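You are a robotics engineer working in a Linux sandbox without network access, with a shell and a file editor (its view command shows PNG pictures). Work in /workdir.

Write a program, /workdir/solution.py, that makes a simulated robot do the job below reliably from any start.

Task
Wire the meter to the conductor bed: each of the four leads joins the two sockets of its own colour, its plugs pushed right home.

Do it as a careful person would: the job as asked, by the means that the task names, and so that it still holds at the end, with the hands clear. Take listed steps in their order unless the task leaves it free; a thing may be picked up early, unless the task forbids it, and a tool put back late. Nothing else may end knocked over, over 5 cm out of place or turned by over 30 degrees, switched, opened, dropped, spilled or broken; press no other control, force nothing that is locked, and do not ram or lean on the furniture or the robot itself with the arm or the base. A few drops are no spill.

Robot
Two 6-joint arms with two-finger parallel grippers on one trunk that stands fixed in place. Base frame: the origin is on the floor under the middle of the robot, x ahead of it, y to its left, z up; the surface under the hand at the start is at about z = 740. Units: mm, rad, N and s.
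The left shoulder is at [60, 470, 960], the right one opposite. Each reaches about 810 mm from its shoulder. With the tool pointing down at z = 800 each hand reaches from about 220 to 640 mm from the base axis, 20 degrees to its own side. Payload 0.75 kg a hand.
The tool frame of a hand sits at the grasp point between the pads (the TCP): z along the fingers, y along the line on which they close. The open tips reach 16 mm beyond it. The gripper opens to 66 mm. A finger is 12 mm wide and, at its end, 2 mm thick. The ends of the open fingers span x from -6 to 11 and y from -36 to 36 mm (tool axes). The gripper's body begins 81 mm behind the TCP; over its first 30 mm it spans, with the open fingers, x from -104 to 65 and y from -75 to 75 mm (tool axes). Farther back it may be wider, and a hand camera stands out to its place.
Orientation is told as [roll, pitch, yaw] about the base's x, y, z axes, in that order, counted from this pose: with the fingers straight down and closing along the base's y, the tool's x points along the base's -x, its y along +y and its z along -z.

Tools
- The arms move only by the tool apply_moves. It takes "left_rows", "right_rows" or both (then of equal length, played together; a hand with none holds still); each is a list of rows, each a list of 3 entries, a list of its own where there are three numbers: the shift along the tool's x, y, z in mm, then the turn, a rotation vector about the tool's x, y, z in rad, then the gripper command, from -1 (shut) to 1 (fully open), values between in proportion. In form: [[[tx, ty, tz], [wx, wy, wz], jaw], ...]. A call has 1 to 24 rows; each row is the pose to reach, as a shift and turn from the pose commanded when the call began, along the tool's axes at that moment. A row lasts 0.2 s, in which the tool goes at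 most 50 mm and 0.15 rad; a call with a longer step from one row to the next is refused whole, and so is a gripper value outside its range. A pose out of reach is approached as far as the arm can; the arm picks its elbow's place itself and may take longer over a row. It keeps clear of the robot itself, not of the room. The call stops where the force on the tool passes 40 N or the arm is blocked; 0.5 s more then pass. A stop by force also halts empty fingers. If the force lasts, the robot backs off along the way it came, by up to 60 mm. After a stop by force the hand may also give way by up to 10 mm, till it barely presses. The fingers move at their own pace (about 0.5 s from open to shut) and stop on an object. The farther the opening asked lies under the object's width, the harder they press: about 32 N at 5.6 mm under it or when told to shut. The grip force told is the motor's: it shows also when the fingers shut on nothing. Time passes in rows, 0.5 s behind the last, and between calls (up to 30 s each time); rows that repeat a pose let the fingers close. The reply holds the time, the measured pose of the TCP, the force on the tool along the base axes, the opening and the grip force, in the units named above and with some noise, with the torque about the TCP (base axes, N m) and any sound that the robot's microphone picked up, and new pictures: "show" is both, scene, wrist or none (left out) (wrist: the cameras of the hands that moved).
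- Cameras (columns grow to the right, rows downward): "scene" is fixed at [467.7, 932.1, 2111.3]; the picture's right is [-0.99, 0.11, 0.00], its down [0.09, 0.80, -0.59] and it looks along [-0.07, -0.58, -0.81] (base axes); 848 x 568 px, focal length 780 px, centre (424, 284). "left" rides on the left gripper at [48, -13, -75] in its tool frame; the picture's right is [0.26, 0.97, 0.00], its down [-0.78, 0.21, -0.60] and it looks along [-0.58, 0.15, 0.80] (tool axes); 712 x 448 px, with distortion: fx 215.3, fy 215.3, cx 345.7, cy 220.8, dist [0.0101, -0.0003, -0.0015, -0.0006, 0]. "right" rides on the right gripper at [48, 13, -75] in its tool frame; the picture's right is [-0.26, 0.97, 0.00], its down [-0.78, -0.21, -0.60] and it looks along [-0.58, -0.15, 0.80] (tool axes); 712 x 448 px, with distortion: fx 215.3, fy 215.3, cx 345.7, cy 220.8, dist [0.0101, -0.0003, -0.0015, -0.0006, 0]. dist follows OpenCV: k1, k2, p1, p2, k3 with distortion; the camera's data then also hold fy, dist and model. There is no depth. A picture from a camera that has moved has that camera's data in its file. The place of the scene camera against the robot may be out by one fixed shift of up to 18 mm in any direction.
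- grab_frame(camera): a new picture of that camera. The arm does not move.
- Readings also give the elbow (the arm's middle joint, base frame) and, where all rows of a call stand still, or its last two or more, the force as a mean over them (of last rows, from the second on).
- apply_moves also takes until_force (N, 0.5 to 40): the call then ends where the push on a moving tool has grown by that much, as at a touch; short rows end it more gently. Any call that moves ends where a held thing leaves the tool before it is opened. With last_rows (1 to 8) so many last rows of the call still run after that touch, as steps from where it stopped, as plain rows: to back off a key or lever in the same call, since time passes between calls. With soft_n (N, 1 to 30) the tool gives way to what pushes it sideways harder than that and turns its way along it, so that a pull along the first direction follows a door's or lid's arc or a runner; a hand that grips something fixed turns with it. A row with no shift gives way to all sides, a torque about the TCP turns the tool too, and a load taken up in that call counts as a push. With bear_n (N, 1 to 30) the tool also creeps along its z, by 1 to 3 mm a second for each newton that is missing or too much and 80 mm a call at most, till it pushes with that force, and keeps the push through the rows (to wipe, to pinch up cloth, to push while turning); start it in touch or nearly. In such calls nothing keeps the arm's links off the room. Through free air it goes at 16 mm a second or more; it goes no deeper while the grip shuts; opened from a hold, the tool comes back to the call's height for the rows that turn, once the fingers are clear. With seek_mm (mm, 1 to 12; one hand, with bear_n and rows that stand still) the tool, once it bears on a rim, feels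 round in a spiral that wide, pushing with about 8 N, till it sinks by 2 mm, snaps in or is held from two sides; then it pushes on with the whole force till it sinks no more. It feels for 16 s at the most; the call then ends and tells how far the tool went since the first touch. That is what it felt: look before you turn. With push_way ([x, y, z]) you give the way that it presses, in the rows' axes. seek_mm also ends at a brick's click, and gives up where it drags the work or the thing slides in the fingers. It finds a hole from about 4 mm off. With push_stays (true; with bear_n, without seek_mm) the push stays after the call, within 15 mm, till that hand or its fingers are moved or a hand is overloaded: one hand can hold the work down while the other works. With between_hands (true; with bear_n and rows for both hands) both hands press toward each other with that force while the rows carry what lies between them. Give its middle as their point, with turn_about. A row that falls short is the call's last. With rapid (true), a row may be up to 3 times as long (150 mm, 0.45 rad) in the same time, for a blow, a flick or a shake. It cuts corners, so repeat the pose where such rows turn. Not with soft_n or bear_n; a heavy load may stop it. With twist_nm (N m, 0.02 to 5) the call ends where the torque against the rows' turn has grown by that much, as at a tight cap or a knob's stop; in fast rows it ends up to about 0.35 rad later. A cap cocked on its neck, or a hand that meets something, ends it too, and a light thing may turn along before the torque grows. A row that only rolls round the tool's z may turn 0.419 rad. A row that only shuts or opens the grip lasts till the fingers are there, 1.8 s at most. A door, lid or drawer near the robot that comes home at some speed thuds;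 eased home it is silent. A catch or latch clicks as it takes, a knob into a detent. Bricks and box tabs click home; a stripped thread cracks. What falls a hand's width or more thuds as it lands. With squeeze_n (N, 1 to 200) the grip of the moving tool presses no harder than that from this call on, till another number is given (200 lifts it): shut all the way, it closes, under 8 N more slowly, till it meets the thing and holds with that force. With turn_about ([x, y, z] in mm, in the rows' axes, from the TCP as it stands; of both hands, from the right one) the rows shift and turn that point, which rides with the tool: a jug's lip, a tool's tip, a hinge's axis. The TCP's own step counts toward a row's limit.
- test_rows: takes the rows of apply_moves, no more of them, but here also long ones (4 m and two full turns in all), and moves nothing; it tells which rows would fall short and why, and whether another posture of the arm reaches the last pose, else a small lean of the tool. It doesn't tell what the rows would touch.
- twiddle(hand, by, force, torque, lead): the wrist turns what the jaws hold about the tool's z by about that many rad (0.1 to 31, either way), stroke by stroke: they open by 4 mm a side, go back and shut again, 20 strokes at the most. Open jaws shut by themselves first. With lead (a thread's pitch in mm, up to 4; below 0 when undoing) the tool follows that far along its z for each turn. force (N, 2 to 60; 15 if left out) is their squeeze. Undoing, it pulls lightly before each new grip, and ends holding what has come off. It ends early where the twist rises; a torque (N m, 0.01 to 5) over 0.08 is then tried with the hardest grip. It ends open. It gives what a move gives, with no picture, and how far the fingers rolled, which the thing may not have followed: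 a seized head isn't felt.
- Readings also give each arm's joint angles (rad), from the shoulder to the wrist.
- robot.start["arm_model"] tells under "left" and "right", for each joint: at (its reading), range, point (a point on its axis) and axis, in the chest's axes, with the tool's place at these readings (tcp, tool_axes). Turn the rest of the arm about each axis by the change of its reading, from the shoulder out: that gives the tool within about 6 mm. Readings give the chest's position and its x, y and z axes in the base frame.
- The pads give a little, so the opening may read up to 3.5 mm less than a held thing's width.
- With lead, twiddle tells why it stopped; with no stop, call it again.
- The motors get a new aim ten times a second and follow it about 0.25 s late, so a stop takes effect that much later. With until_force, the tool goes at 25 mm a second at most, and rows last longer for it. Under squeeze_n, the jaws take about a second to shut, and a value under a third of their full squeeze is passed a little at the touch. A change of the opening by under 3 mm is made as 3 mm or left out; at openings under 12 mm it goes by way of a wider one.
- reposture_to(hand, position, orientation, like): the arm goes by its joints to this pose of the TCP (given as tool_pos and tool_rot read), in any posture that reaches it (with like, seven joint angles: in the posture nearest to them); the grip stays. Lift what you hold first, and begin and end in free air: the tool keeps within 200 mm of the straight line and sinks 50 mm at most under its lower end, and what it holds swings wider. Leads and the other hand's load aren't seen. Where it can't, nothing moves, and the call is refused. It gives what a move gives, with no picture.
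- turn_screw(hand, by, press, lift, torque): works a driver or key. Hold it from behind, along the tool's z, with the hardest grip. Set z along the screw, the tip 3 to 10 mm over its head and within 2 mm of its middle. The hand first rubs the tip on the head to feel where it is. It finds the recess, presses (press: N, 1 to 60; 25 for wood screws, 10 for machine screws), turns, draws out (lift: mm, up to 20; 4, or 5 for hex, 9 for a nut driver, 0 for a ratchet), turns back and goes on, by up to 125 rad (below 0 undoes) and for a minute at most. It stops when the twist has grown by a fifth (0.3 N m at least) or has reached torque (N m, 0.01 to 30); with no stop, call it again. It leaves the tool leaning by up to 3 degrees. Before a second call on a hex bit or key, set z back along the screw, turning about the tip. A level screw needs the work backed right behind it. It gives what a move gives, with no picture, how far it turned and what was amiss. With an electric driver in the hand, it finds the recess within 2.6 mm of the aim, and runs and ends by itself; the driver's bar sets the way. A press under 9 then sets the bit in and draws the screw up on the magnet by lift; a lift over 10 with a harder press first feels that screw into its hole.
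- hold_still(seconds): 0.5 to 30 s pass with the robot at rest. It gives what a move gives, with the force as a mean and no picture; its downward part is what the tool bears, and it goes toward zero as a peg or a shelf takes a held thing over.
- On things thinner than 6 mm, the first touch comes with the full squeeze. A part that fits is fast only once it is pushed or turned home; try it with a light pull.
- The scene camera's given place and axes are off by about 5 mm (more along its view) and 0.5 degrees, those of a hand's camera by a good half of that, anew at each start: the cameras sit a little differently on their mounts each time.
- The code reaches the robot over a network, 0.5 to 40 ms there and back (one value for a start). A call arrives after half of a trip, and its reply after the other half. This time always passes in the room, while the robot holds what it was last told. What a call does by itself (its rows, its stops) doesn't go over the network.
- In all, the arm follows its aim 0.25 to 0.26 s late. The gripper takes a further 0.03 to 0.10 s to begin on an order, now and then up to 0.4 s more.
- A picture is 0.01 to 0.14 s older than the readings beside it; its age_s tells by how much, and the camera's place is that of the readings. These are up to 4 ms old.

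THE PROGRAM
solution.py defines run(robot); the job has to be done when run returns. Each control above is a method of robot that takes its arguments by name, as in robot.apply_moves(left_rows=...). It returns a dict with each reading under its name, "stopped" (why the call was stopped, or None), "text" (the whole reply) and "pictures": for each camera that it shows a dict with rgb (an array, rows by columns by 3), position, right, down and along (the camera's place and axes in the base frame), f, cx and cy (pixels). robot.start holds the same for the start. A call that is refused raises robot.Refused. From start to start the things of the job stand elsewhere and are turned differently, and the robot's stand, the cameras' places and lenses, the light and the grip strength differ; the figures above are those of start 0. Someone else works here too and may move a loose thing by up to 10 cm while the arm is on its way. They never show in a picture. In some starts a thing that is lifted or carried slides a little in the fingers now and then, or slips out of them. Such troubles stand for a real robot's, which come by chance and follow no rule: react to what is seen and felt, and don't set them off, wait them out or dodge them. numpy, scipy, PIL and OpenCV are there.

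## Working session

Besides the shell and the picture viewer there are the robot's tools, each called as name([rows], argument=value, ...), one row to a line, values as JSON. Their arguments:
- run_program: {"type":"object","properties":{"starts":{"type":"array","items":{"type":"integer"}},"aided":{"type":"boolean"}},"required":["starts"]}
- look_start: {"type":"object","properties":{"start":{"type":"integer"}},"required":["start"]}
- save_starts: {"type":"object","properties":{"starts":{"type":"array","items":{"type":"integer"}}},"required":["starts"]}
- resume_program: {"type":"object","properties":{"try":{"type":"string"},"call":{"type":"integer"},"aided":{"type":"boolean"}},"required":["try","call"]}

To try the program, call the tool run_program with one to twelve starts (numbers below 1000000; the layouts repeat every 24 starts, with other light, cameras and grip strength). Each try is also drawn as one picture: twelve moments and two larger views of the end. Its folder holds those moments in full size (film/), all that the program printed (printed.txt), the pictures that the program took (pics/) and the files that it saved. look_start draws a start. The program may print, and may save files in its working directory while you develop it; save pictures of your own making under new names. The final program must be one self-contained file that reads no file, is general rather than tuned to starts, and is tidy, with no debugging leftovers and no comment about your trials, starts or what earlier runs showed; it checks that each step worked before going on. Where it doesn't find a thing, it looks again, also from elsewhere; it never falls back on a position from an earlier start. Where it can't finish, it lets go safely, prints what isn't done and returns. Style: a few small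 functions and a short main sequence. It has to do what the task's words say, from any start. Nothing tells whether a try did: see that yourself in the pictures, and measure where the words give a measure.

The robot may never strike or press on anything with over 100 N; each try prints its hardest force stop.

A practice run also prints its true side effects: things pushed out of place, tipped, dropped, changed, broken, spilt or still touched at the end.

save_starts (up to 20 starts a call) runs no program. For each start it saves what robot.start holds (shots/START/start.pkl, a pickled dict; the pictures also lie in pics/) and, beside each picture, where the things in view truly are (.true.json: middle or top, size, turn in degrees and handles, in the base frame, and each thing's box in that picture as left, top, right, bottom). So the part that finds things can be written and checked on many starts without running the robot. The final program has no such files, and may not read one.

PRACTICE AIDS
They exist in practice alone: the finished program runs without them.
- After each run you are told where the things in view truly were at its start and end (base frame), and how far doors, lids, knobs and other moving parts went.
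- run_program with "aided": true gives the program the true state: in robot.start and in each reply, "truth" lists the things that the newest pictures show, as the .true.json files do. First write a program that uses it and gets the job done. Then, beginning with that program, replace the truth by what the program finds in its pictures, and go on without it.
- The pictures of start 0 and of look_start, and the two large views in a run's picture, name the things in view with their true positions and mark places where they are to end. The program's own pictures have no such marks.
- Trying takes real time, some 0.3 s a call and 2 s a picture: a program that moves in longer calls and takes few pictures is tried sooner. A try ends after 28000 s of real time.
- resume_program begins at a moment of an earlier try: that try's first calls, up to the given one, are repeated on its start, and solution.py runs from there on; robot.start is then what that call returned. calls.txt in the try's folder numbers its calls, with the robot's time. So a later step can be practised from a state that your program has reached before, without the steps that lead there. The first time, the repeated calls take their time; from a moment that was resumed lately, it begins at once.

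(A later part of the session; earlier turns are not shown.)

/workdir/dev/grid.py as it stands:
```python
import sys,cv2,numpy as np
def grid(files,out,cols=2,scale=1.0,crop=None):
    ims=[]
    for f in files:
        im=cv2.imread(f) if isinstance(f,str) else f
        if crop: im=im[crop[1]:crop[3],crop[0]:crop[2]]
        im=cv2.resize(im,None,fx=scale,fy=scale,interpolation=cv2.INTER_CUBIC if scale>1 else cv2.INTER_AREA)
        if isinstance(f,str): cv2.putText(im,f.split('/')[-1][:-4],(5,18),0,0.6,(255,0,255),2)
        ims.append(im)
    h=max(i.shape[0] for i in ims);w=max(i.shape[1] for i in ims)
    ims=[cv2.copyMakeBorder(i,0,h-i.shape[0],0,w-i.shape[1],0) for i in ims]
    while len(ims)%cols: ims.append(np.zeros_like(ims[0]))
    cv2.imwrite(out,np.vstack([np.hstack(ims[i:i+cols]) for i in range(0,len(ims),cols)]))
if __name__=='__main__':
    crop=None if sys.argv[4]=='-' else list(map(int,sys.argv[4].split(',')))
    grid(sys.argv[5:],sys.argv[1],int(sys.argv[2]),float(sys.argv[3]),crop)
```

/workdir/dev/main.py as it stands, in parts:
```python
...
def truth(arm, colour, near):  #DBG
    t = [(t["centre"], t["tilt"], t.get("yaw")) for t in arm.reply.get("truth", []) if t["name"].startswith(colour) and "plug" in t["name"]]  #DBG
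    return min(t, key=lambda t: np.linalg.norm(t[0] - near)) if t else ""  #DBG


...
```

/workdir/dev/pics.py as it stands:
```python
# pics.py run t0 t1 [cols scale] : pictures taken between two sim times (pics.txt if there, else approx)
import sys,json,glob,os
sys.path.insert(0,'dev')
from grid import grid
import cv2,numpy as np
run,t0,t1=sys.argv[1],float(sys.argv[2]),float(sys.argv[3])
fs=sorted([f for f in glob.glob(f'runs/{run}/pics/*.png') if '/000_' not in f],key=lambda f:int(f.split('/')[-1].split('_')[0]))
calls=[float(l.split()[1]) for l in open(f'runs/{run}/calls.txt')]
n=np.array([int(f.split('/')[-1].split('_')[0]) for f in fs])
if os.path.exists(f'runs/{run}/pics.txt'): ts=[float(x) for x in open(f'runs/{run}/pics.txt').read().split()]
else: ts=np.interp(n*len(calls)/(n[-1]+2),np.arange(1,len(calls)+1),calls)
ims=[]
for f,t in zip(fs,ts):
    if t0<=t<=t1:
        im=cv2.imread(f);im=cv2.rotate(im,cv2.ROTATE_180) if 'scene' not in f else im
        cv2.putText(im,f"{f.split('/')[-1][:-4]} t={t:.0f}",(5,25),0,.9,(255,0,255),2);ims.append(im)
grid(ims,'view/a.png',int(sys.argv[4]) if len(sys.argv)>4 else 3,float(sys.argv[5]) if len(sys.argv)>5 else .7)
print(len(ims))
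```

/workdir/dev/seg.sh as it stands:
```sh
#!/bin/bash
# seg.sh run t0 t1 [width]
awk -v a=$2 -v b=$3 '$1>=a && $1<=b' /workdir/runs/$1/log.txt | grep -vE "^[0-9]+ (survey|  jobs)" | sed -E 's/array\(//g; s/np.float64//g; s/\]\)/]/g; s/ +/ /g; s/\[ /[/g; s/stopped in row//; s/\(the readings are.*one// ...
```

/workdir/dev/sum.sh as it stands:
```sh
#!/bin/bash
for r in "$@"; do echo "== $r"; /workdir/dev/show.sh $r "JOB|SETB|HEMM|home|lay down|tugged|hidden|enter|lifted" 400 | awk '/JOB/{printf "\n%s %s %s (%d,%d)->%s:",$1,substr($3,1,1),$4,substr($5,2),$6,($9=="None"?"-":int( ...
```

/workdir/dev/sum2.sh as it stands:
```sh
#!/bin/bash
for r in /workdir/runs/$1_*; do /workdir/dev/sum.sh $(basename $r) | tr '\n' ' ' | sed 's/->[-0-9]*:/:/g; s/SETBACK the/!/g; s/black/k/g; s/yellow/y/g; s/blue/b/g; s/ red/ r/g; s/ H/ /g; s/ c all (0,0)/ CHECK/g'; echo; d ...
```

run_program(starts=[96,97,98,99,100,101,102,103,104,105,106,107], aided=true)

```text
start 96: the program ran to its end; ended at 995 s after 499 calls; force stops 1, the hardest at 40 N; side effects: none; picture: runs/048_start96/film.png
truly, at the start (base frame, mm): blue meter lead middle [406.0, 169.0, 743.0]; blue banana plug middle [389.0, 11.0, 746.0], turned 97.0 degrees; blue banana plug middle [443.0, 14.0, 746.0], turned 143.0 degrees; red meter lead middle [227.0, 230.0, 743.0]; red banana plug middle [222.0, 70.0, 746.0], turned 69.0 degrees; red banana plug middle [276.0, 78.0, 746.0], turned 88.0 degrees; black meter lead middle [337.0, -324.0, 744.0]; black banana plug middle [412.0, -182.0, 746.0], turned 54.0 degrees; black banana plug middle [453.0, -215.0, 746.0], turned -171.0 degrees; yellow meter lead middle [335.0, -230.0, 744.0]; yellow banana plug middle [249.0, -94.0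, 746.0], turned -153.0 degrees; yellow banana plug middle [300.0, -77.0, 746.0], turned -158.0 degrees
truly, at the end (base frame, mm): blue meter lead middle [425.0, -79.0, 766.0]; blue banana plug middle [517.0, -230.0, 782.0], turned 89.0 degrees; blue banana plug middle [517.0, -25.0, 782.0], turned 91.0 degrees; red meter lead middle [390.0, 165.0, 757.0]; red banana plug middle [517.0, 74.0, 782.0], turned -148.0 degrees; red banana plug middle [517.0, 330.0, 782.0], turned -92.0 degrees; black meter lead middle [377.0, -207.0, 756.0]; black banana plug middle [517.0, -75.0, 782.0], turned 91.0 degrees; black banana plug middle [517.0, -330.0, 782.0], turned 92.0 degrees; yellow meter lead middle [372.0, 123.0, 758.0]; yellow banana plug middle [517.0, 230.0, 782.0], turned 103.0 degrees; yellow banana plug middle [517.0, 25.0, 782.0], turned 95.0 degrees

start 97: the program ran to its end; ended at 1271 s after 622 calls; force stops 3, the hardest at 40 N; side effects: none; picture: runs/048_start97/film.png
truly, at the start (base frame, mm): blue meter lead middle [289.0, 219.0, 747.0]; blue banana plug middle [351.0, 75.0, 746.0], turned -44.0 degrees; blue banana plug middle [396.0, 104.0, 746.0], turned 179.0 degrees; red meter lead middle [333.0, 288.0, 743.0]; red banana plug middle [246.0, 155.0, 746.0], turned 38.0 degrees; red banana plug middle [295.0, 134.0, 746.0], turned 131.0 degrees; black meter lead middle [433.0, -275.0, 743.0]; black banana plug middle [353.0, -148.0, 746.0], turned -3.0 degrees; black banana plug middle [397.0, -117.0, 746.0], turned -102.0 degrees; yellow meter lead middle [234.0, -146.0, 743.0]; yellow banana plug middle [247.0, 13.0, 746.0], turned -78.0 degrees; yellow banana plug middle [299.0, -1.0, 746.0], turned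 -44.0 degrees
truly, at the end (base frame, mm): blue meter lead middle [325.0, -59.0, 754.0]; blue banana plug middle [467.0, -180.0, 782.0], turned 103.0 degrees; blue banana plug middle [467.0, 25.0, 782.0], turned -108.0 degrees; red meter lead middle [345.0, 253.0, 770.0]; red banana plug middle [467.0, 380.0, 782.0], turned -91.0 degrees; red banana plug middle [467.0, 125.0, 782.0], turned 91.0 degrees; black meter lead middle [330.0, -140.0, 753.0]; black banana plug middle [467.0, -25.0, 782.0], turned 105.0 degrees; black banana plug middle [467.0, -280.0, 782.0], turned 93.0 degrees; yellow meter lead middle [339.0, 172.0, 755.0]; yellow banana plug middle [467.0, 75.0, 782.0], turned -109.0 degrees; yellow banana plug middle [467.0, 280.0, 782.0], turned -98.0 degrees

start 98: the program ran to its end; ended at 914 s after 450 calls; force stops 1, the hardest at 40 N; side effects: none; picture: runs/048_start98/film.png
truly, at the start (base frame, mm): blue meter lead middle [362.0, 174.0, 743.0]; blue banana plug middle [391.0, 19.0, 746.0], turned 3.0 degrees; blue banana plug middle [444.0, 35.0, 746.0], turned 110.0 degrees; red meter lead middle [310.0, 139.0, 743.0]; red banana plug middle [230.0, 1.0, 746.0], turned -19.0 degrees; red banana plug middle [280.0, -16.0, 746.0], turned -13.0 degrees; black meter lead middle [419.0, -278.0, 743.0]; black banana plug middle [360.0, -130.0, 746.0], turned -33.0 degrees; black banana plug middle [412.0, -119.0, 746.0], turned -121.0 degrees; yellow meter lead middle [303.0, -247.0, 743.0]; yellow banana plug middle [244.0, -99.0, 746.0], turned -52.0 degrees; yellow banana plug middle [297.0, -88.0, 746.0], turned -18.0 degrees
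truly, at the end (base frame, mm): blue meter lead middle [374.0, -115.0, 756.0]; blue banana plug middle [517.0, -25.0, 782.0], turned 90.0 degrees; blue banana plug middle [517.0, -230.0, 782.0], turned 86.0 degrees; red meter lead middle [397.0, 197.0, 781.0]; red banana plug middle [517.0, 330.0, 782.0], turned 94.0 degrees; red banana plug middle [517.0, 75.0, 782.0], turned 89.0 degrees; black meter lead middle [379.0, -215.0, 768.0]; black banana plug middle [517.0, -75.0, 782.0], turned 88.0 degrees; black banana plug middle [517.0, -330.0, 782.0], turned 97.0 degrees; yellow meter lead middle [388.0, 126.0, 761.0]; yellow banana plug middle [517.0, 25.0, 782.0], turned -90.0 degrees; yellow banana plug middle [517.0, 230.0, 782.0], turned -92.0 degrees

start 99: the program ran to its end; ended at 768 s after 383 calls; force stops 1, the hardest at 40 N; side effects: none; picture: runs/048_start99/film.png
truly, at the start (base frame, mm): blue meter lead middle [401.0, 284.0, 743.0]; blue banana plug middle [460.0, 128.0, 746.0], turned 86.0 degrees; blue banana plug middle [502.0, 172.0, 746.0], turned 45.0 degrees; red meter lead middle [387.0, 348.0, 744.0]; red banana plug middle [393.0, 189.0, 746.0], turned -78.0 degrees; red banana plug middle [432.0, 197.0, 746.0], turned -162.0 degrees; black meter lead middle [361.0, -154.0, 743.0]; black banana plug middle [369.0, 9.0, 746.0], turned -69.0 degrees; black banana plug middle [418.0, -15.0, 746.0], turned -169.0 degrees; yellow meter lead middle [278.0, -336.0, 743.0]; yellow banana plug middle [271.0, -177.0, 746.0], turned -71.0 degrees; yellow banana plug middle [324.0, -184.0, 746.0], turned 179.0 degrees
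truly, at the end (base frame, mm): blue meter lead middle [394.0, -125.0, 765.0]; blue banana plug middle [517.0, -25.0, 782.0], turned 90.0 degrees; blue banana plug middle [517.0, -230.0, 782.0], turned -90.0 degrees; red meter lead middle [402.0, 203.0, 755.0]; red banana plug middle [517.0, 330.0, 782.0], turned -90.0 degrees; red banana plug middle [517.0, 75.0, 782.0], turned -112.0 degrees; black meter lead middle [426.0, -258.0, 767.0]; black banana plug middle [517.0, -330.0, 782.0], turned 89.0 degrees; black banana plug middle [517.0, -75.0, 782.0], turned -119.0 degrees; yellow meter lead middle [373.0, 130.0, 766.0]; yellow banana plug middle [517.0, 25.0, 782.0], turned -92.0 degrees; yellow banana plug middle [517.0, 230.0, 782.0], turned -89.0 degrees

start 100: the program ran to its end; ended at 789 s after 388 calls; force stops 0; side effects: none; picture: runs/048_start100/film.png
truly, at the start (base frame, mm): blue meter lead middle [401.0, 112.0, 743.0]; blue banana plug middle [378.0, -45.0, 746.0], turned 95.0 degrees; blue banana plug middle [432.0, -44.0, 746.0], turned 140.0 degrees; red meter lead middle [252.0, 223.0, 743.0]; red banana plug middle [299.0, 71.0, 746.0], turned 113.0 degrees; red banana plug middle [347.0, 95.0, 746.0], turned 105.0 degrees; black meter lead middle [415.0, -274.0, 743.0]; black banana plug middle [372.0, -124.0, 746.0], turned -165.0 degrees; black banana plug middle [424.0, -112.0, 746.0], turned -17.0 degrees; yellow meter lead middle [360.0, -335.0, 743.0]; yellow banana plug middle [312.0, -184.0, 746.0], turned 114.0 degrees
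truly, at the end (base frame, mm): blue meter lead middle [381.0, -167.0, 768.0]; blue banana plug middle [517.0, -75.0, 782.0], turned -90.0 degrees; blue banana plug middle [517.0, -280.0, 782.0], turned -94.0 degrees; red meter lead middle [378.0, 149.0, 755.0]; red banana plug middle [517.0, 25.0, 782.0], turned 91.0 degrees; red banana plug middle [517.0, 280.0, 782.0], turned 89.0 degrees; black meter lead middle [385.0, -264.0, 775.0]; black banana plug middle [517.0, -125.0, 782.0], turned 71.0 degrees; black banana plug middle [517.0, -380.0, 782.0], turned 90.0 degrees; yellow meter lead middle [389.0, 74.0, 758.0]; yellow banana plug middle [517.0, -25.0, 782.0], turned -91.0 degrees; yellow banana plug middle [517.0, 180.0, 782.0], turned 93.0 degrees

start 101: the program ran to its end; ended at 834 s after 408 calls; force stops 1, the hardest at 40 N; side effects: none; picture: runs/048_start101/film.png
truly, at the start (base frame, mm): blue meter lead middle [409.0, 288.0, 743.0]; blue banana plug middle [441.0, 132.0, 746.0], turned 115.0 degrees; blue banana plug middle [491.0, 152.0, 746.0], turned 161.0 degrees; red meter lead middle [343.0, 135.0, 743.0]; red banana plug middle [267.0, -5.0, 746.0], turned 63.0 degrees; red banana plug middle [318.0, -22.0, 746.0], turned 59.0 degrees; black meter lead middle [465.0, -328.0, 743.0]; black banana plug middle [384.0, -197.0, 746.0], turned 14.0 degrees; black banana plug middle [430.0, -170.0, 746.0], turned -101.0 degrees; yellow meter lead middle [350.0, -196.0, 743.0]; yellow banana plug middle [372.0, -54.0, 746.0], turned -35.0 degrees; yellow banana plug middle [426.0, -53.0, 746.0], turned -120.0 degrees
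truly, at the end (base frame, mm): blue meter lead middle [390.0, -172.0, 756.0]; blue banana plug middle [517.0, -75.0, 782.0], turned 118.0 degrees; blue banana plug middle [517.0, -280.0, 782.0], turned 100.0 degrees; red meter lead middle [408.0, 154.0, 757.0]; red banana plug middle [517.0, 280.0, 782.0], turned 119.0 degrees; red banana plug middle [517.0, 25.0, 782.0], turned 90.0 degrees; black meter lead middle [384.0, -262.0, 760.0]; black banana plug middle [517.0, -380.0, 782.0], turned 89.0 degrees; black banana plug middle [517.0, -125.0, 782.0], turned 97.0 degrees; yellow meter lead middle [437.0, 113.0, 764.0]; yellow banana plug middle [517.0, 180.0, 782.0], turned -94.0 degrees; yellow banana plug middle [517.0, -25.0, 782.0], turned -94.0 degrees

start 102: the program ran to its end; ended at 772 s after 389 calls; force stops 0; side effects: none; picture: runs/048_start102/film.png
truly, at the start (base frame, mm): blue meter lead middle [369.0, 154.0, 743.0]; blue banana plug middle [345.0, -6.0, 746.0], turned 44.0 degrees; blue banana plug middle [395.0, 13.0, 746.0], turned -173.0 degrees; red meter lead middle [393.0, 325.0, 743.0]; red banana plug middle [342.0, 174.0, 746.0], turned 172.0 degrees; red banana plug middle [395.0, 166.0, 746.0], turned 96.0 degrees; black meter lead middle [484.0, -193.0, 743.0]; black banana plug middle [412.0, -68.0, 746.0], turned 15.0 degrees; black banana plug middle [454.0, -33.0, 746.0], turned -108.0 degrees; yellow meter lead middle [249.0, -266.0, 743.0]; yellow banana plug middle [242.0, -107.0, 746.0], turned -71.0 degrees; yellow banana plug middle [296.0, -114.0, 746.0], turned -37.0 degrees
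truly, at the end (base frame, mm): blue meter lead middle [394.0, -130.0, 754.0]; blue banana plug middle [517.0, -25.0, 782.0], turned -93.0 degrees; blue banana plug middle [517.0, -230.0, 782.0], turned -111.0 degrees; red meter lead middle [379.0, 200.0, 754.0]; red banana plug middle [517.0, 75.0, 782.0], turned 91.0 degrees; red banana plug middle [517.0, 330.0, 782.0], turned -93.0 degrees; black meter lead middle [489.0, -207.0, 766.0]; black banana plug middle [517.0, -75.0, 782.0], turned -102.0 degrees; black banana plug middle [517.0, -330.0, 782.0], turned -113.0 degrees; yellow meter lead middle [390.0, 126.0, 758.0]; yellow banana plug middle [517.0, 25.0, 782.0], turned -90.0 degrees; yellow banana plug middle [517.0, 230.0, 782.0], turned 87.0 degrees

start 103: the program ran to its end; ended at 625 s after 314 calls; force stops 0; side effects: none; picture: runs/048_start103/film.png
truly, at the start (base frame, mm): blue meter lead middle [382.0, 238.0, 743.0]; blue banana plug middle [378.0, 79.0, 746.0], turned 102.0 degrees; blue banana plug middle [431.0, 86.0, 746.0], turned 147.0 degrees; red meter lead middle [240.0, 301.0, 743.0]; red banana plug middle [246.0, 142.0, 746.0], turned 93.0 degrees; red banana plug middle [299.0, 153.0, 746.0], turned 90.0 degrees; black meter lead middle [395.0, -286.0, 743.0]; black banana plug middle [398.0, -127.0, 746.0], turned -56.0 degrees; black banana plug middle [451.0, -137.0, 746.0], turned -144.0 degrees; yellow meter lead middle [276.0, -152.0, 743.0]; yellow banana plug middle [333.0, -4.0, 746.0], turned -95.0 degrees; yellow banana plug middle [379.0, -31.0, 746.0], turned -61.0 degrees
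truly, at the end (base frame, mm): blue meter lead middle [399.0, -70.0, 757.0]; blue banana plug middle [517.0, -230.0, 782.0], turned 93.0 degrees; blue banana plug middle [517.0, -25.0, 782.0], turned 89.0 degrees; red meter lead middle [397.0, 206.0, 758.0]; red banana plug middle [517.0, 330.0, 782.0], turned -90.0 degrees; red banana plug middle [517.0, 75.0, 782.0], turned 87.0 degrees; black meter lead middle [377.0, -206.0, 755.0]; black banana plug middle [517.0, -75.0, 782.0], turned 94.0 degrees; black banana plug middle [517.0, -330.0, 782.0], turned 92.0 degrees; yellow meter lead middle [405.0, 98.0, 757.0]; yellow banana plug middle [517.0, 25.0, 782.0], turned -90.0 degrees; yellow banana plug middle [517.0, 230.0, 782.0], turned 123.0 degrees

start 104: the program ran to its end; ended at 890 s after 434 calls; force stops 0; side effects: none; picture: runs/048_start104/film.png
truly, at the start (base frame, mm): blue meter lead middle [335.0, 156.0, 743.0]; blue banana plug middle [390.0, 7.0, 746.0], turned 106.0 degrees; blue banana plug middle [439.0, 34.0, 746.0], turned 130.0 degrees; red meter lead middle [331.0, 214.0, 745.0]; red banana plug middle [255.0, 70.0, 746.0], turned -108.0 degrees; red banana plug middle [298.0, 64.0, 746.0], turned -112.0 degrees; black meter lead middle [488.0, -305.0, 743.0]; black banana plug middle [454.0, -163.0, 746.0], turned 20.0 degrees; black banana plug middle [505.0, -144.0, 746.0], turned -151.0 degrees; yellow meter lead middle [348.0, -280.0, 743.0]; yellow banana plug middle [256.0, -151.0, 746.0], turned -38.0 degrees; yellow banana plug middle [304.0, -127.0, 746.0], turned -4.0 degrees
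truly, at the end (base frame, mm): blue meter lead middle [379.0, -118.0, 768.0]; blue banana plug middle [517.0, -25.0, 782.0], turned -90.0 degrees; blue banana plug middle [517.0, -230.0, 782.0], turned -93.0 degrees; red meter lead middle [405.0, 204.0, 757.0]; red banana plug middle [517.0, 330.0, 782.0], turned -107.0 degrees; red banana plug middle [517.0, 75.0, 782.0], turned 90.0 degrees; black meter lead middle [410.0, -196.0, 760.0]; black banana plug middle [517.0, -75.0, 782.0], turned 85.0 degrees; black banana plug middle [517.0, -330.0, 782.0], turned -83.0 degrees; yellow meter lead middle [390.0, 126.0, 755.0]; yellow banana plug middle [517.0, 25.0, 782.0], turned -91.0 degrees; yellow banana plug middle [517.0, 230.0, 782.0], turned -90.0 degrees

start 105: the program ran to its end; ended at 858 s after 433 calls; force stops 0; side effects: none; picture: runs/048_start105/film.png
truly, at the start (base frame, mm): blue meter lead middle [500.0, 289.0, 743.0]; blue banana plug middle [450.0, 162.0, 746.0], turned -13.0 degrees; blue banana plug middle [492.0, 128.0, 746.0], turned 132.0 degrees; red meter lead middle [244.0, 251.0, 743.0]; red banana plug middle [253.0, 92.0, 746.0], turned 94.0 degrees; red banana plug middle [306.0, 104.0, 746.0], turned 91.0 degrees; black meter lead middle [483.0, -148.0, 743.0]; black banana plug middle [414.0, -16.0, 746.0], turned 2.0 degrees; black banana plug middle [460.0, 12.0, 746.0], turned -108.0 degrees; yellow meter lead middle [259.0, -225.0, 743.0]; yellow banana plug middle [237.0, -67.0, 746.0], turned -66.0 degrees; yellow banana plug middle [291.0, -69.0, 746.0], turned -32.0 degrees
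truly, at the end (base frame, mm): blue meter lead middle [393.0, -120.0, 755.0]; blue banana plug middle [517.0, -25.0, 782.0], turned 91.0 degrees; blue banana plug middle [517.0, -230.0, 782.0], turned -24.0 degrees; red meter lead middle [399.0, 203.0, 756.0]; red banana plug middle [517.0, 330.0, 782.0], turned -97.0 degrees; red banana plug middle [517.0, 75.0, 782.0], turned -117.0 degrees; black meter lead middle [378.0, -195.0, 754.0]; black banana plug middle [517.0, -75.0, 782.0], turned -81.0 degrees; black banana plug middle [517.0, -330.0, 782.0], turned 92.0 degrees; yellow meter lead middle [372.0, 118.0, 755.0]; yellow banana plug middle [517.0, 230.0, 782.0], turned 90.0 degrees; yellow banana plug middle [517.0, 25.0, 782.0], turned -92.0 degrees

start 106: the program ran to its end; ended at 985 s after 479 calls; force stops 5, the hardest at 40 N; side effects: none; picture: runs/048_start106/film.png
truly, at the start (base frame, mm): blue meter lead middle [345.0, 146.0, 743.0]; blue banana plug middle [325.0, -15.0, 746.0], turned 43.0 degrees; blue banana plug middle [374.0, 7.0, 746.0], turned 178.0 degrees; red meter lead middle [291.0, 216.0, 743.0]; red banana plug middle [243.0, 64.0, 746.0], turned 73.0 degrees; red banana plug middle [297.0, 57.0, 746.0], turned 69.0 degrees; black meter lead middle [410.0, -199.0, 743.0]; black banana plug middle [391.0, -90.0, 746.0], turned -9.0 degrees; black banana plug middle [433.0, -56.0, 746.0], turned -64.0 degrees; yellow meter lead middle [351.0, -313.0, 743.0]; yellow banana plug middle [331.0, -156.0, 746.0], turned -66.0 degrees; yellow banana plug middle [385.0, -158.0, 746.0], turned -17.0 degrees
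truly, at the end (base frame, mm): blue meter lead middle [444.0, -120.0, 768.0]; blue banana plug middle [517.0, -230.0, 782.0], turned -90.0 degrees; blue banana plug middle [517.0, -25.0, 782.0], turned 90.0 degrees; red meter lead middle [402.0, 247.0, 757.0]; red banana plug middle [517.0, 75.0, 782.0], turned 94.0 degrees; red banana plug middle [517.0, 330.0, 782.0], turned -92.0 degrees; black meter lead middle [414.0, -140.0, 763.0]; black banana plug middle [517.0, -75.0, 782.0], turned 161.0 degrees; black banana plug middle [517.0, -330.0, 782.0], turned -92.0 degrees; yellow meter lead middle [371.0, 123.0, 755.0]; yellow banana plug middle [517.0, 230.0, 782.0], turned 98.0 degrees; yellow banana plug middle [517.0, 25.0, 782.0], turned -90.0 degrees

start 107: the program ran to its end; ended at 1120 s after 547 calls; force stops 2, the hardest at 40 N; side effects: ohm blue lead a is still touched; ohm blue lead is still touched; picture: runs/048_start107/film.png
truly, at the start (base frame, mm): blue meter lead middle [401.0, 219.0, 743.0]; blue banana plug middle [465.0, 74.0, 746.0], turned 19.0 degrees; blue banana plug middle [510.0, 103.0, 746.0], turned -167.0 degrees; red meter lead middle [375.0, 210.0, 745.0]; red banana plug middle [272.0, 88.0, 746.0], turned -36.0 degrees; red banana plug middle [316.0, 64.0, 746.0], turned -23.0 degrees; black meter lead middle [515.0, -270.0, 783.0]; black banana plug middle [407.0, -174.0, 746.0], turned -139.0 degrees; black banana plug middle [451.0, -141.0, 746.0], turned 23.0 degrees; yellow meter lead middle [339.0, -199.0, 743.0]; yellow banana plug middle [339.0, -40.0, 746.0], turned -87.0 degrees; yellow banana plug middle [392.0, -49.0, 746.0], turned -37.0 degrees
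truly, at the end (base frame, mm): red meter lead middle [419.0, 163.0, 759.0]; red banana plug middle [517.0, 25.0, 782.0], turned 94.0 degrees; red banana plug middle [517.0, 280.0, 782.0], turned -85.0 degrees; black meter lead middle [415.0, -257.0, 756.0]; black banana plug middle [517.0, -380.0, 782.0], turned 89.0 degrees; black banana plug middle [517.0, -125.0, 782.0], turned -91.0 degrees; yellow meter lead middle [371.0, 73.0, 755.0]; yellow banana plug middle [517.0, 180.0, 782.0], turned -121.0 degrees; yellow banana plug middle [517.0, -25.0, 782.0], turned -95.0 degrees
Not done: the blue lead has only 0 of its 2 plugs pushed home.
```

```bash
cd /workdir; dev/sum2.sh 048 | cut -c1-900; grep -E "JOB|HEMMED|SETBACK|lifted|STOP|tug" runs/048_start107/log.txt | cut -c1-170
```

```text
== 048_start100  55 l r (306,57): e T 117 l r (376,92): e T 174 r k (436,-96): e T 235 r k (356,-124): e e T 304 r b (443,-45): lay 340 r b (323,-95): e T 396 r b (406,-78): e T 443 r y (292,-199): e T 494 r y (446,-233): EM^^^^ e T 567 r y (376,-173): lay 593 l y (360,-104): e T 642 CHECK: F F F F F F F F 
== 048_start101  55 l r (265,-2): e T 114 l r (338,65): e T 171 r k (440,-159): lay 216 r k (311,-94): e T 272 r k (393,-164): e e T 342 r y (439,-46): e T 401 l y (426,-88): e T 454 l b (505,145): EM tug 494 r b (346,-29): e T 544 l b (514,177): EM^^^^ e T 628 r b (322,-217): e F T 697 CHECK: F F F F F F F F 
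== 048_start102  56 l r (335,160): e T 119 l r (453,164): e F T 192 r b (411,6): e T 254 r k (470,-28): lay 294 r k (292,0): e e F T 383 r k (397,-47): e T 438 r b (362,6): e T 492 r y (246,-110): e T 542 r y (371,-149): ! thing was lost from sight; 562 r y (380,-224): lay 587 l y (336,-96): e T 631 CHECK: F F F F F F F F 
== 048_start103  56 l r (250,124): e T 115 r k (464,-155): e T 171 r y (336,2): e T 221 l y (460,-52): e T 275 r k (400,-150): e T 327 l b (433,71): e T 380 r b (370,48): e T 434 l r (298,145): e T 482 CHECK: F F F F F F F F 
== 048_start104  55 l r (260,70): e T 121 l r (309,105): e T 180 r k (506,-125): EM tug 239 r k (438,-57): e T 288 r b (446,11): lay 322 r y (258,-159): e e T 389 l y (367,-84): e T 449 r k (589,-159): EM^^^^ e T 539 r k (325,-270): lay 573 r k (328,-359): e e e T 653 r b (413,-68): e T 707 r b (426,-28): e T 747 CHECK: F F F F F F F F 
== 048_start105  53 l r (249,71): e T 113 l r (291,87): e T 169 r k (461,-2): lay 212 l b (489,111): EM SETBACK no piece of the cord can be gripped; 244 r k (425,-24): e e T 313 r k (374,83): e T 368 r y (240,-71): e e T 438 l b (451,144): e T 498 l y (226,70): ! plug has shifted in the fingers; 541 l y (388,40): e T 594 l b (508,77): EM^^^^ e T 676 r b (330,-248): e T 722 CHECK: F F F F F F F F 
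== 048_start106  54 l r (247,61): e T 123 l r (302,52): e F T 203 r k (439,-49): e T 270 r k (391,-78): e T 328 l b (455,291): EM ! fingers missed the cord; 394 r y (317,-167): lay 431 r y (422,-173): e T 480 l b (373,78): e T 543 l b (380,234): lay 582 r b (292,-27): e T 631 r y (368,-167): lay 659 l y (378,-104): EM^^^^ e F T 776 l y (327,260): e F T 841 CHECK: F F F F F F F F 
== 048_start107  56 l r (269,70): e T 122 l r (319,43): e T 187 l b (526,88): lay 220 r b (484,57): EM tug 268 r k (461,-153): EM tug 318 r k (293,-113): e T 376 r k (463,-200): e T 425 r y (407,-54): e T 475 l y (439,46): e T 551 CHECK: F F F F F F 703 CHECK: F F F F F F 854 CHECK: F F F F F F 1005 CHECK: F F F F F F 
== 048_start96  55 l r (230,61): lay 98 r k (471,-220): e e T 165 l r (294,72): lay 199 l b (454,20): e T 256 l r (319,18): e T 305 l r (348,142): e F T 381 r y (251,-69): e T 448 r k (403,-200): e T 501 l b (510,217): lay 533 r b (351,-32): e T 584 l y (463,2): EM ! move was stopped; 628 r y (474,24): e T 684 r y (472,29): lay 709 l y (433,14): EM^^^^ e T 804 l y (349,168): e T 851 CHECK: F F F F F F F F 
== 048_start97  55 l r (239,149): e T 119 l b (407,108): e T 172 l r (283,97): EM^^^^ e T 263 l y (236,18): e T 321 l r (315,123): EM^^^^ e T 418 l y (351,35): e T 471 r k (400,-110): ! move was stopped; 502 r b (387,13): lay 536 r b (404,-84): e T 587 r k (401,-110): ! move was stopped; 616 l r (284,117): EM^^^^ e T 695 l r (313,73): e T 742 r k (401,-110): EM tug 783 r k (376,-62): e ! plug has shifted in the fingers; 837 r k (332,-49): ! plug has shifted in the fingers; 871 r k (383,-16): e e e T 974 l k (407,-88): EM^^^^ e T 1075 r k (309,-186): e e T 1136 CHECK: F F F F F F F F 
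== 048_start98  54 l r (236,14): e T 121 r k (417,-117): e e e e T 216 l r (289,0): e T 272 r k (342,-139): e T 329 l b (457,46): EM ! move was stopped; 370 l b (409,38): e T 429 r b (496,-5): EM^^^^ e T 514 r y (255,-98): e T 570 r y (310,-79): lay 601 l y (323,20): e T 649 r b (520,-105): EM^^^^ e T 732 r b (401,-215): e T 776 CHECK: F F F F F F F F 
== 048_start99  55 r k (435,-26): e T F 140 r k (379,17): e T 199 r y (275,-169): e T 261 l r (443,192): e T 315 l r (425,142): e T 366 l b (513,164): lay 401 l b (460,105): e T 446 r b (336,14): e T 501 r y (472,-157): EM^^^^ e T 582 l y (350,173): e T 626 CHECK: F F F F F F F F 
56 JOB left red [269.18  70.03 746.2 ] -> [520.85  17.6  785.76]
122 JOB left red [319.12  43.76 746.2 ] -> [520.57 273.21 786.68]
187 JOB left blue [526.46  88.45 746.2 ] -> None
220 JOB right blue [484.33  57.72 746.2 ] -> [ 522.02 -276.29  784.42]
232 HEMMED
251   tug [473.08  71.28 747.36] [380.11 129.63 757.64] 110.24057666102823 [242.4   46.53 850.24] [242.4   67.69 765.64]
258   tugged 3.1 ([318.0, -9.0, 748.0], 78, -34.0)
268 JOB right black [ 461.57 -153.43  746.2 ] -> [ 519.64 -121.89  784.71]
280 HEMMED
301   tug [ 447.68 -135.98  743.64] [ 441.56 -217.88  757.64] 83.31275890368576 [ 320.   -165.39  830.  ] [ 320.   -167.71  765.64]
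307   tugged 3.3 ([292.0, -120.0, 747.0], 83, 122.0)
318 JOB right black [ 293.66 -113.81  746.2 ] -> [ 520.27 -375.43  784.62]
376 JOB right black [ 463.03 -200.78  746.2 ] -> [ 519.64 -121.89  784.71]
425 JOB right yellow [407.64 -54.24 746.2 ] -> [520.66 -31.27 787.48]
475 JOB left yellow [439.4   46.74 746.2 ] -> [520.73 172.53 785.87]
551 JOB check all [0, 0] -> None
703 JOB check all [0, 0] -> None
854 JOB check all [0, 0] -> None
1005 JOB check all [0, 0] -> None
1050 STOP stopped in row 5 (right hand): the force on the tool passed its limit at 40 N (the readings are from after the stop); the commanded pose is now the measured one
1074 STOP stopped in row 6 (left hand): the force on the tool passed its limit at 40 N (the readings are from after the stop); the commanded pose is now the measured one 
```

View /workdir/runs/048_start107/film.png

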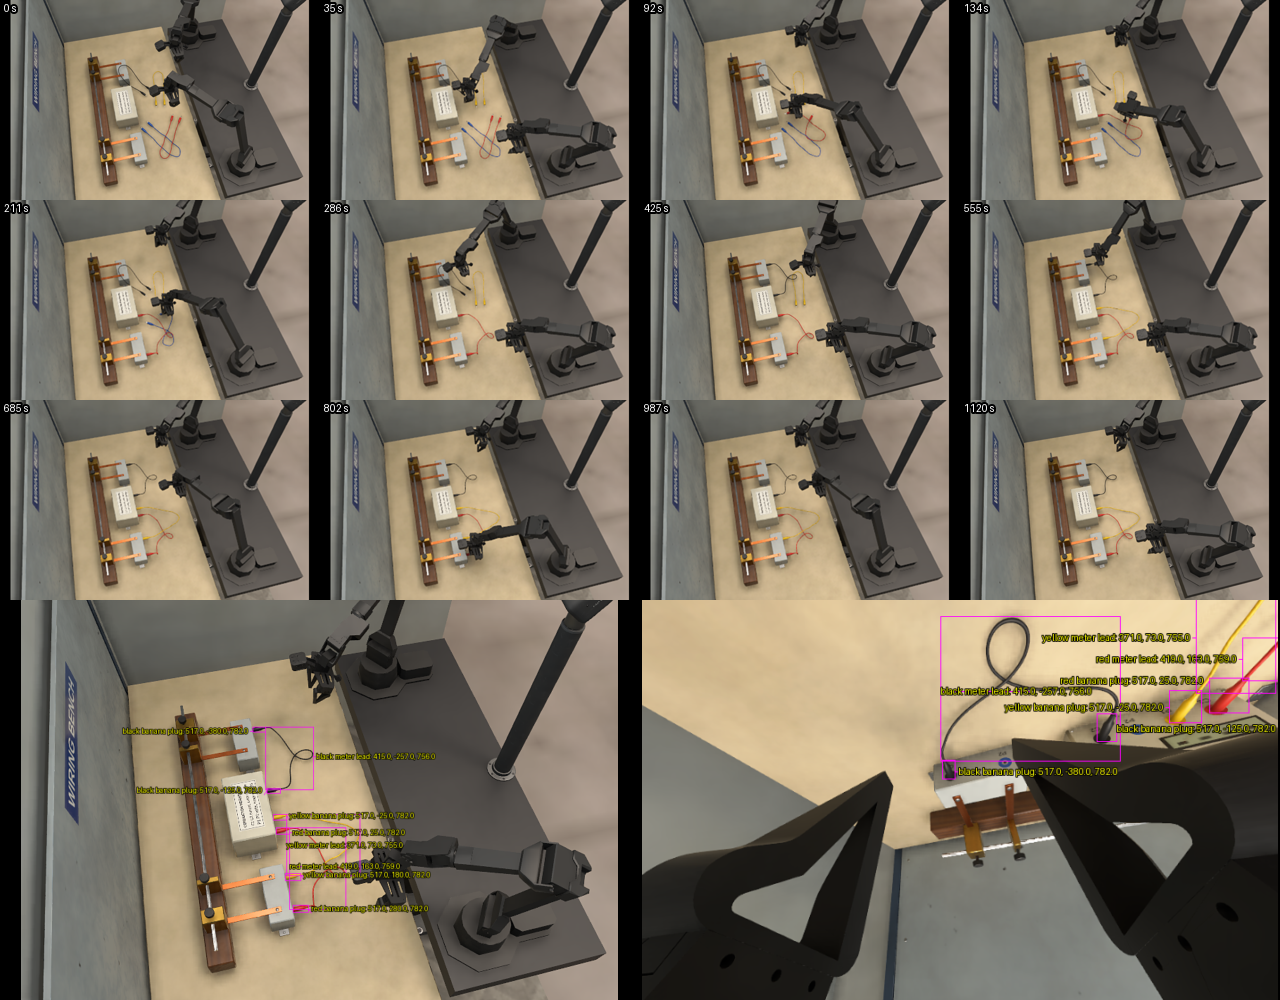

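```bash
cd /workdir && dev/seg.sh 048_start107 187 270 250; python3 dev/pics.py 048_start107 215 269 3 .7; python3 - <<'EOF'
for l in open('/workdir/runs/048_start107/truth.txt'):
    t,side,p,th=eval(l)
    if 240<t<275 and th: print(round(t,1),side[0],[round(x) for x in p],[[int(x) for x in c] for n,c,_ in th if n=='blu'])
EOF
```

```text
187 STATE [('blu', 466, 74, 746), ('blu', 510, 103, 746), ('red', 517, 25, 782), ('red', 517, 280, 782), ('bla', 407, -174, 746), ('bla', 451, -141, 746), ('yel', 339, -40, 746), ('yel', 392, -49, 746)]
187 JOB left blue [526.46 88.45 746.2 ] -> None
195 again 60 [([509.31, 88.41, 749.78], -56, [1. , 0.85, 0. , 1.19]), ([464.84, 60.19, 749.13], -58, [1. , 0.8 , 0. , 1.18])] ([510.0, 103.0, 746.0], 90, 177.0)
195 grip 45.99 [22. 30.] room 10 0.0
197 again 24 [([507.77, 89.09, 749.66], -54, [0.98, 0.99, 0. , 1.3 ])] ([510.0, 103.0, 746.0], 90, 177.0)
199 down 2.5 [0.61 -0.45 0.22] [-7.0, 5.7, 4.4]
201 down 2.5 [1.21 0.65 -2.08] [-6.5, 8.5, 4.6]
202 down 5.5 [0.71 0.15 -2.68] [2.5, -4.1, 8.7]
203 shut [0.31 0.05 -2.98] 12.1 25.1
206 held [13.37 0.36 -3.76 -0.02 0.01 1. 0.85] 11.7 0.0
206 lay down [360. 20. 746.2]
220 STATE [('blu', 467, 71, 746), ('blu', 378, 17, 746), ('red', 517, 25, 782), ('red', 517, 280, 782), ('bla', 407, -174, 746), ('bla', 451, -141, 746), ('yel', 339, -40, 746), ('yel', 392, -49, 746)]
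220 JOB right blue [484.33 57.72 746.2 ] -> [522.02 -276.29 784.42]
232 again 60 [([473.08, 71.28, 747.36], -32, [1. , 0.97, 0. , 1.34])] ([467.0, 71.0, 746.0], 90, -122.0)
232 grip 121.72 [8. 30.] room -6 0.0
232 HEMMED
241 piece 72 [(33, [402.15, 115.33, 746.2 ], [0.79, -0.61, -0. ], [0.88, 0. ], (0.38))]
246 again 24 [([399.18, 114.03, 746.2 ], 142, [1. , 0.5]), ([426.15, 93.33, 746.2 ], -38, [1. , 0.5]), ([391.18, 120.03, 746.2 ], 142, [0.99, 0.5 ]), ([418.15, 99.33, 746.2 ], -38, [0.99, 0.5 ])] ([467.0, 71.0, 746.0], 90, -122.0)
248 down 2.5 [1.59 -0.43 2.26] [-2.5, 2.3, 18.7]
251 shut [8.69 7.77 2.26] 3.3 12.0
251 tug [473.08 71.28 747.36] [380.11 129.63 757.64] 110.24 [242.4 46.53 850.24] [242.4 67.69 765.64]
258 tugged 3.1 ([318.0, -9.0, 748.0], 78, -34.0)
268 STATE [('blu', 78, 61, 151), ('blu', 158, -73, 52), ('red', 517, 25, 782), ('red', 517, 280, 782), ('bla', 407, -174, 746), ('bla', 451, -141, 746), ('yel', 339, -40, 746), ('yel', 392, -49, 746)]
268 JOB right black [461.57 -153.43 746.2 ] -> [519.64 -121.89 784.71]
9
241.3 l [415, 107, 910] [[369, 169, 746], [467, 71, 746], [378, 17, 746]]
244.1 l [387, 126, 828] [[369, 169, 746], [467, 71, 746], [378, 17, 746]]
245.8 l [386, 128, 778] [[369, 169, 746], [467, 71, 746], [378, 17, 746]]
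247.6 l [382, 129, 760] [[369, 169, 746], [467, 71, 746], [378, 17, 746]]
248.5 l [382, 129, 760] [[369, 169, 746], [467, 71, 746], [378, 17, 746]]
251.3 l [389, 137, 760] [[368, 172, 746], [467, 71, 746], [377, 17, 746]]
253.0 l [364, 143, 818] [[354, 181, 783], [435, 85, 754], [364, 32, 747]]
255.9 l [245, 48, 847] [[205, 108, 727], [300, 1, 760], [165, 104, 512]]
257.5 l [245, 62, 785] [[190, 90, 667], [318, -9, 748], [157, 56, 450]]
259.2 l [244, 62, 785] [[131, 26, 129], [80, 59, 151], [158, -73, 52]]
261.1 l [244, 59, 859] [[130, 27, 129], [79, 60, 151], [158, -73, 52]]
263.6 l [420, 122, 944] [[130, 27, 129], [78, 61, 151], [158, -73, 52]]
264.9 l [419, 122, 943] [[130, 27, 129], [78, 61, 151], [158, -73, 52]]
266.9 l [293, 120, 945] [[130, 27, 129], [78, 61, 151], [158, -73, 52]]
267.6 l [293, 120, 945] [[130, 27, 129], [78, 61, 151], [158, -73, 52]]
274.6 l [318, 340, 962] [[130, 27, 129], [77, 61, 151], [158, -73, 52]]
```

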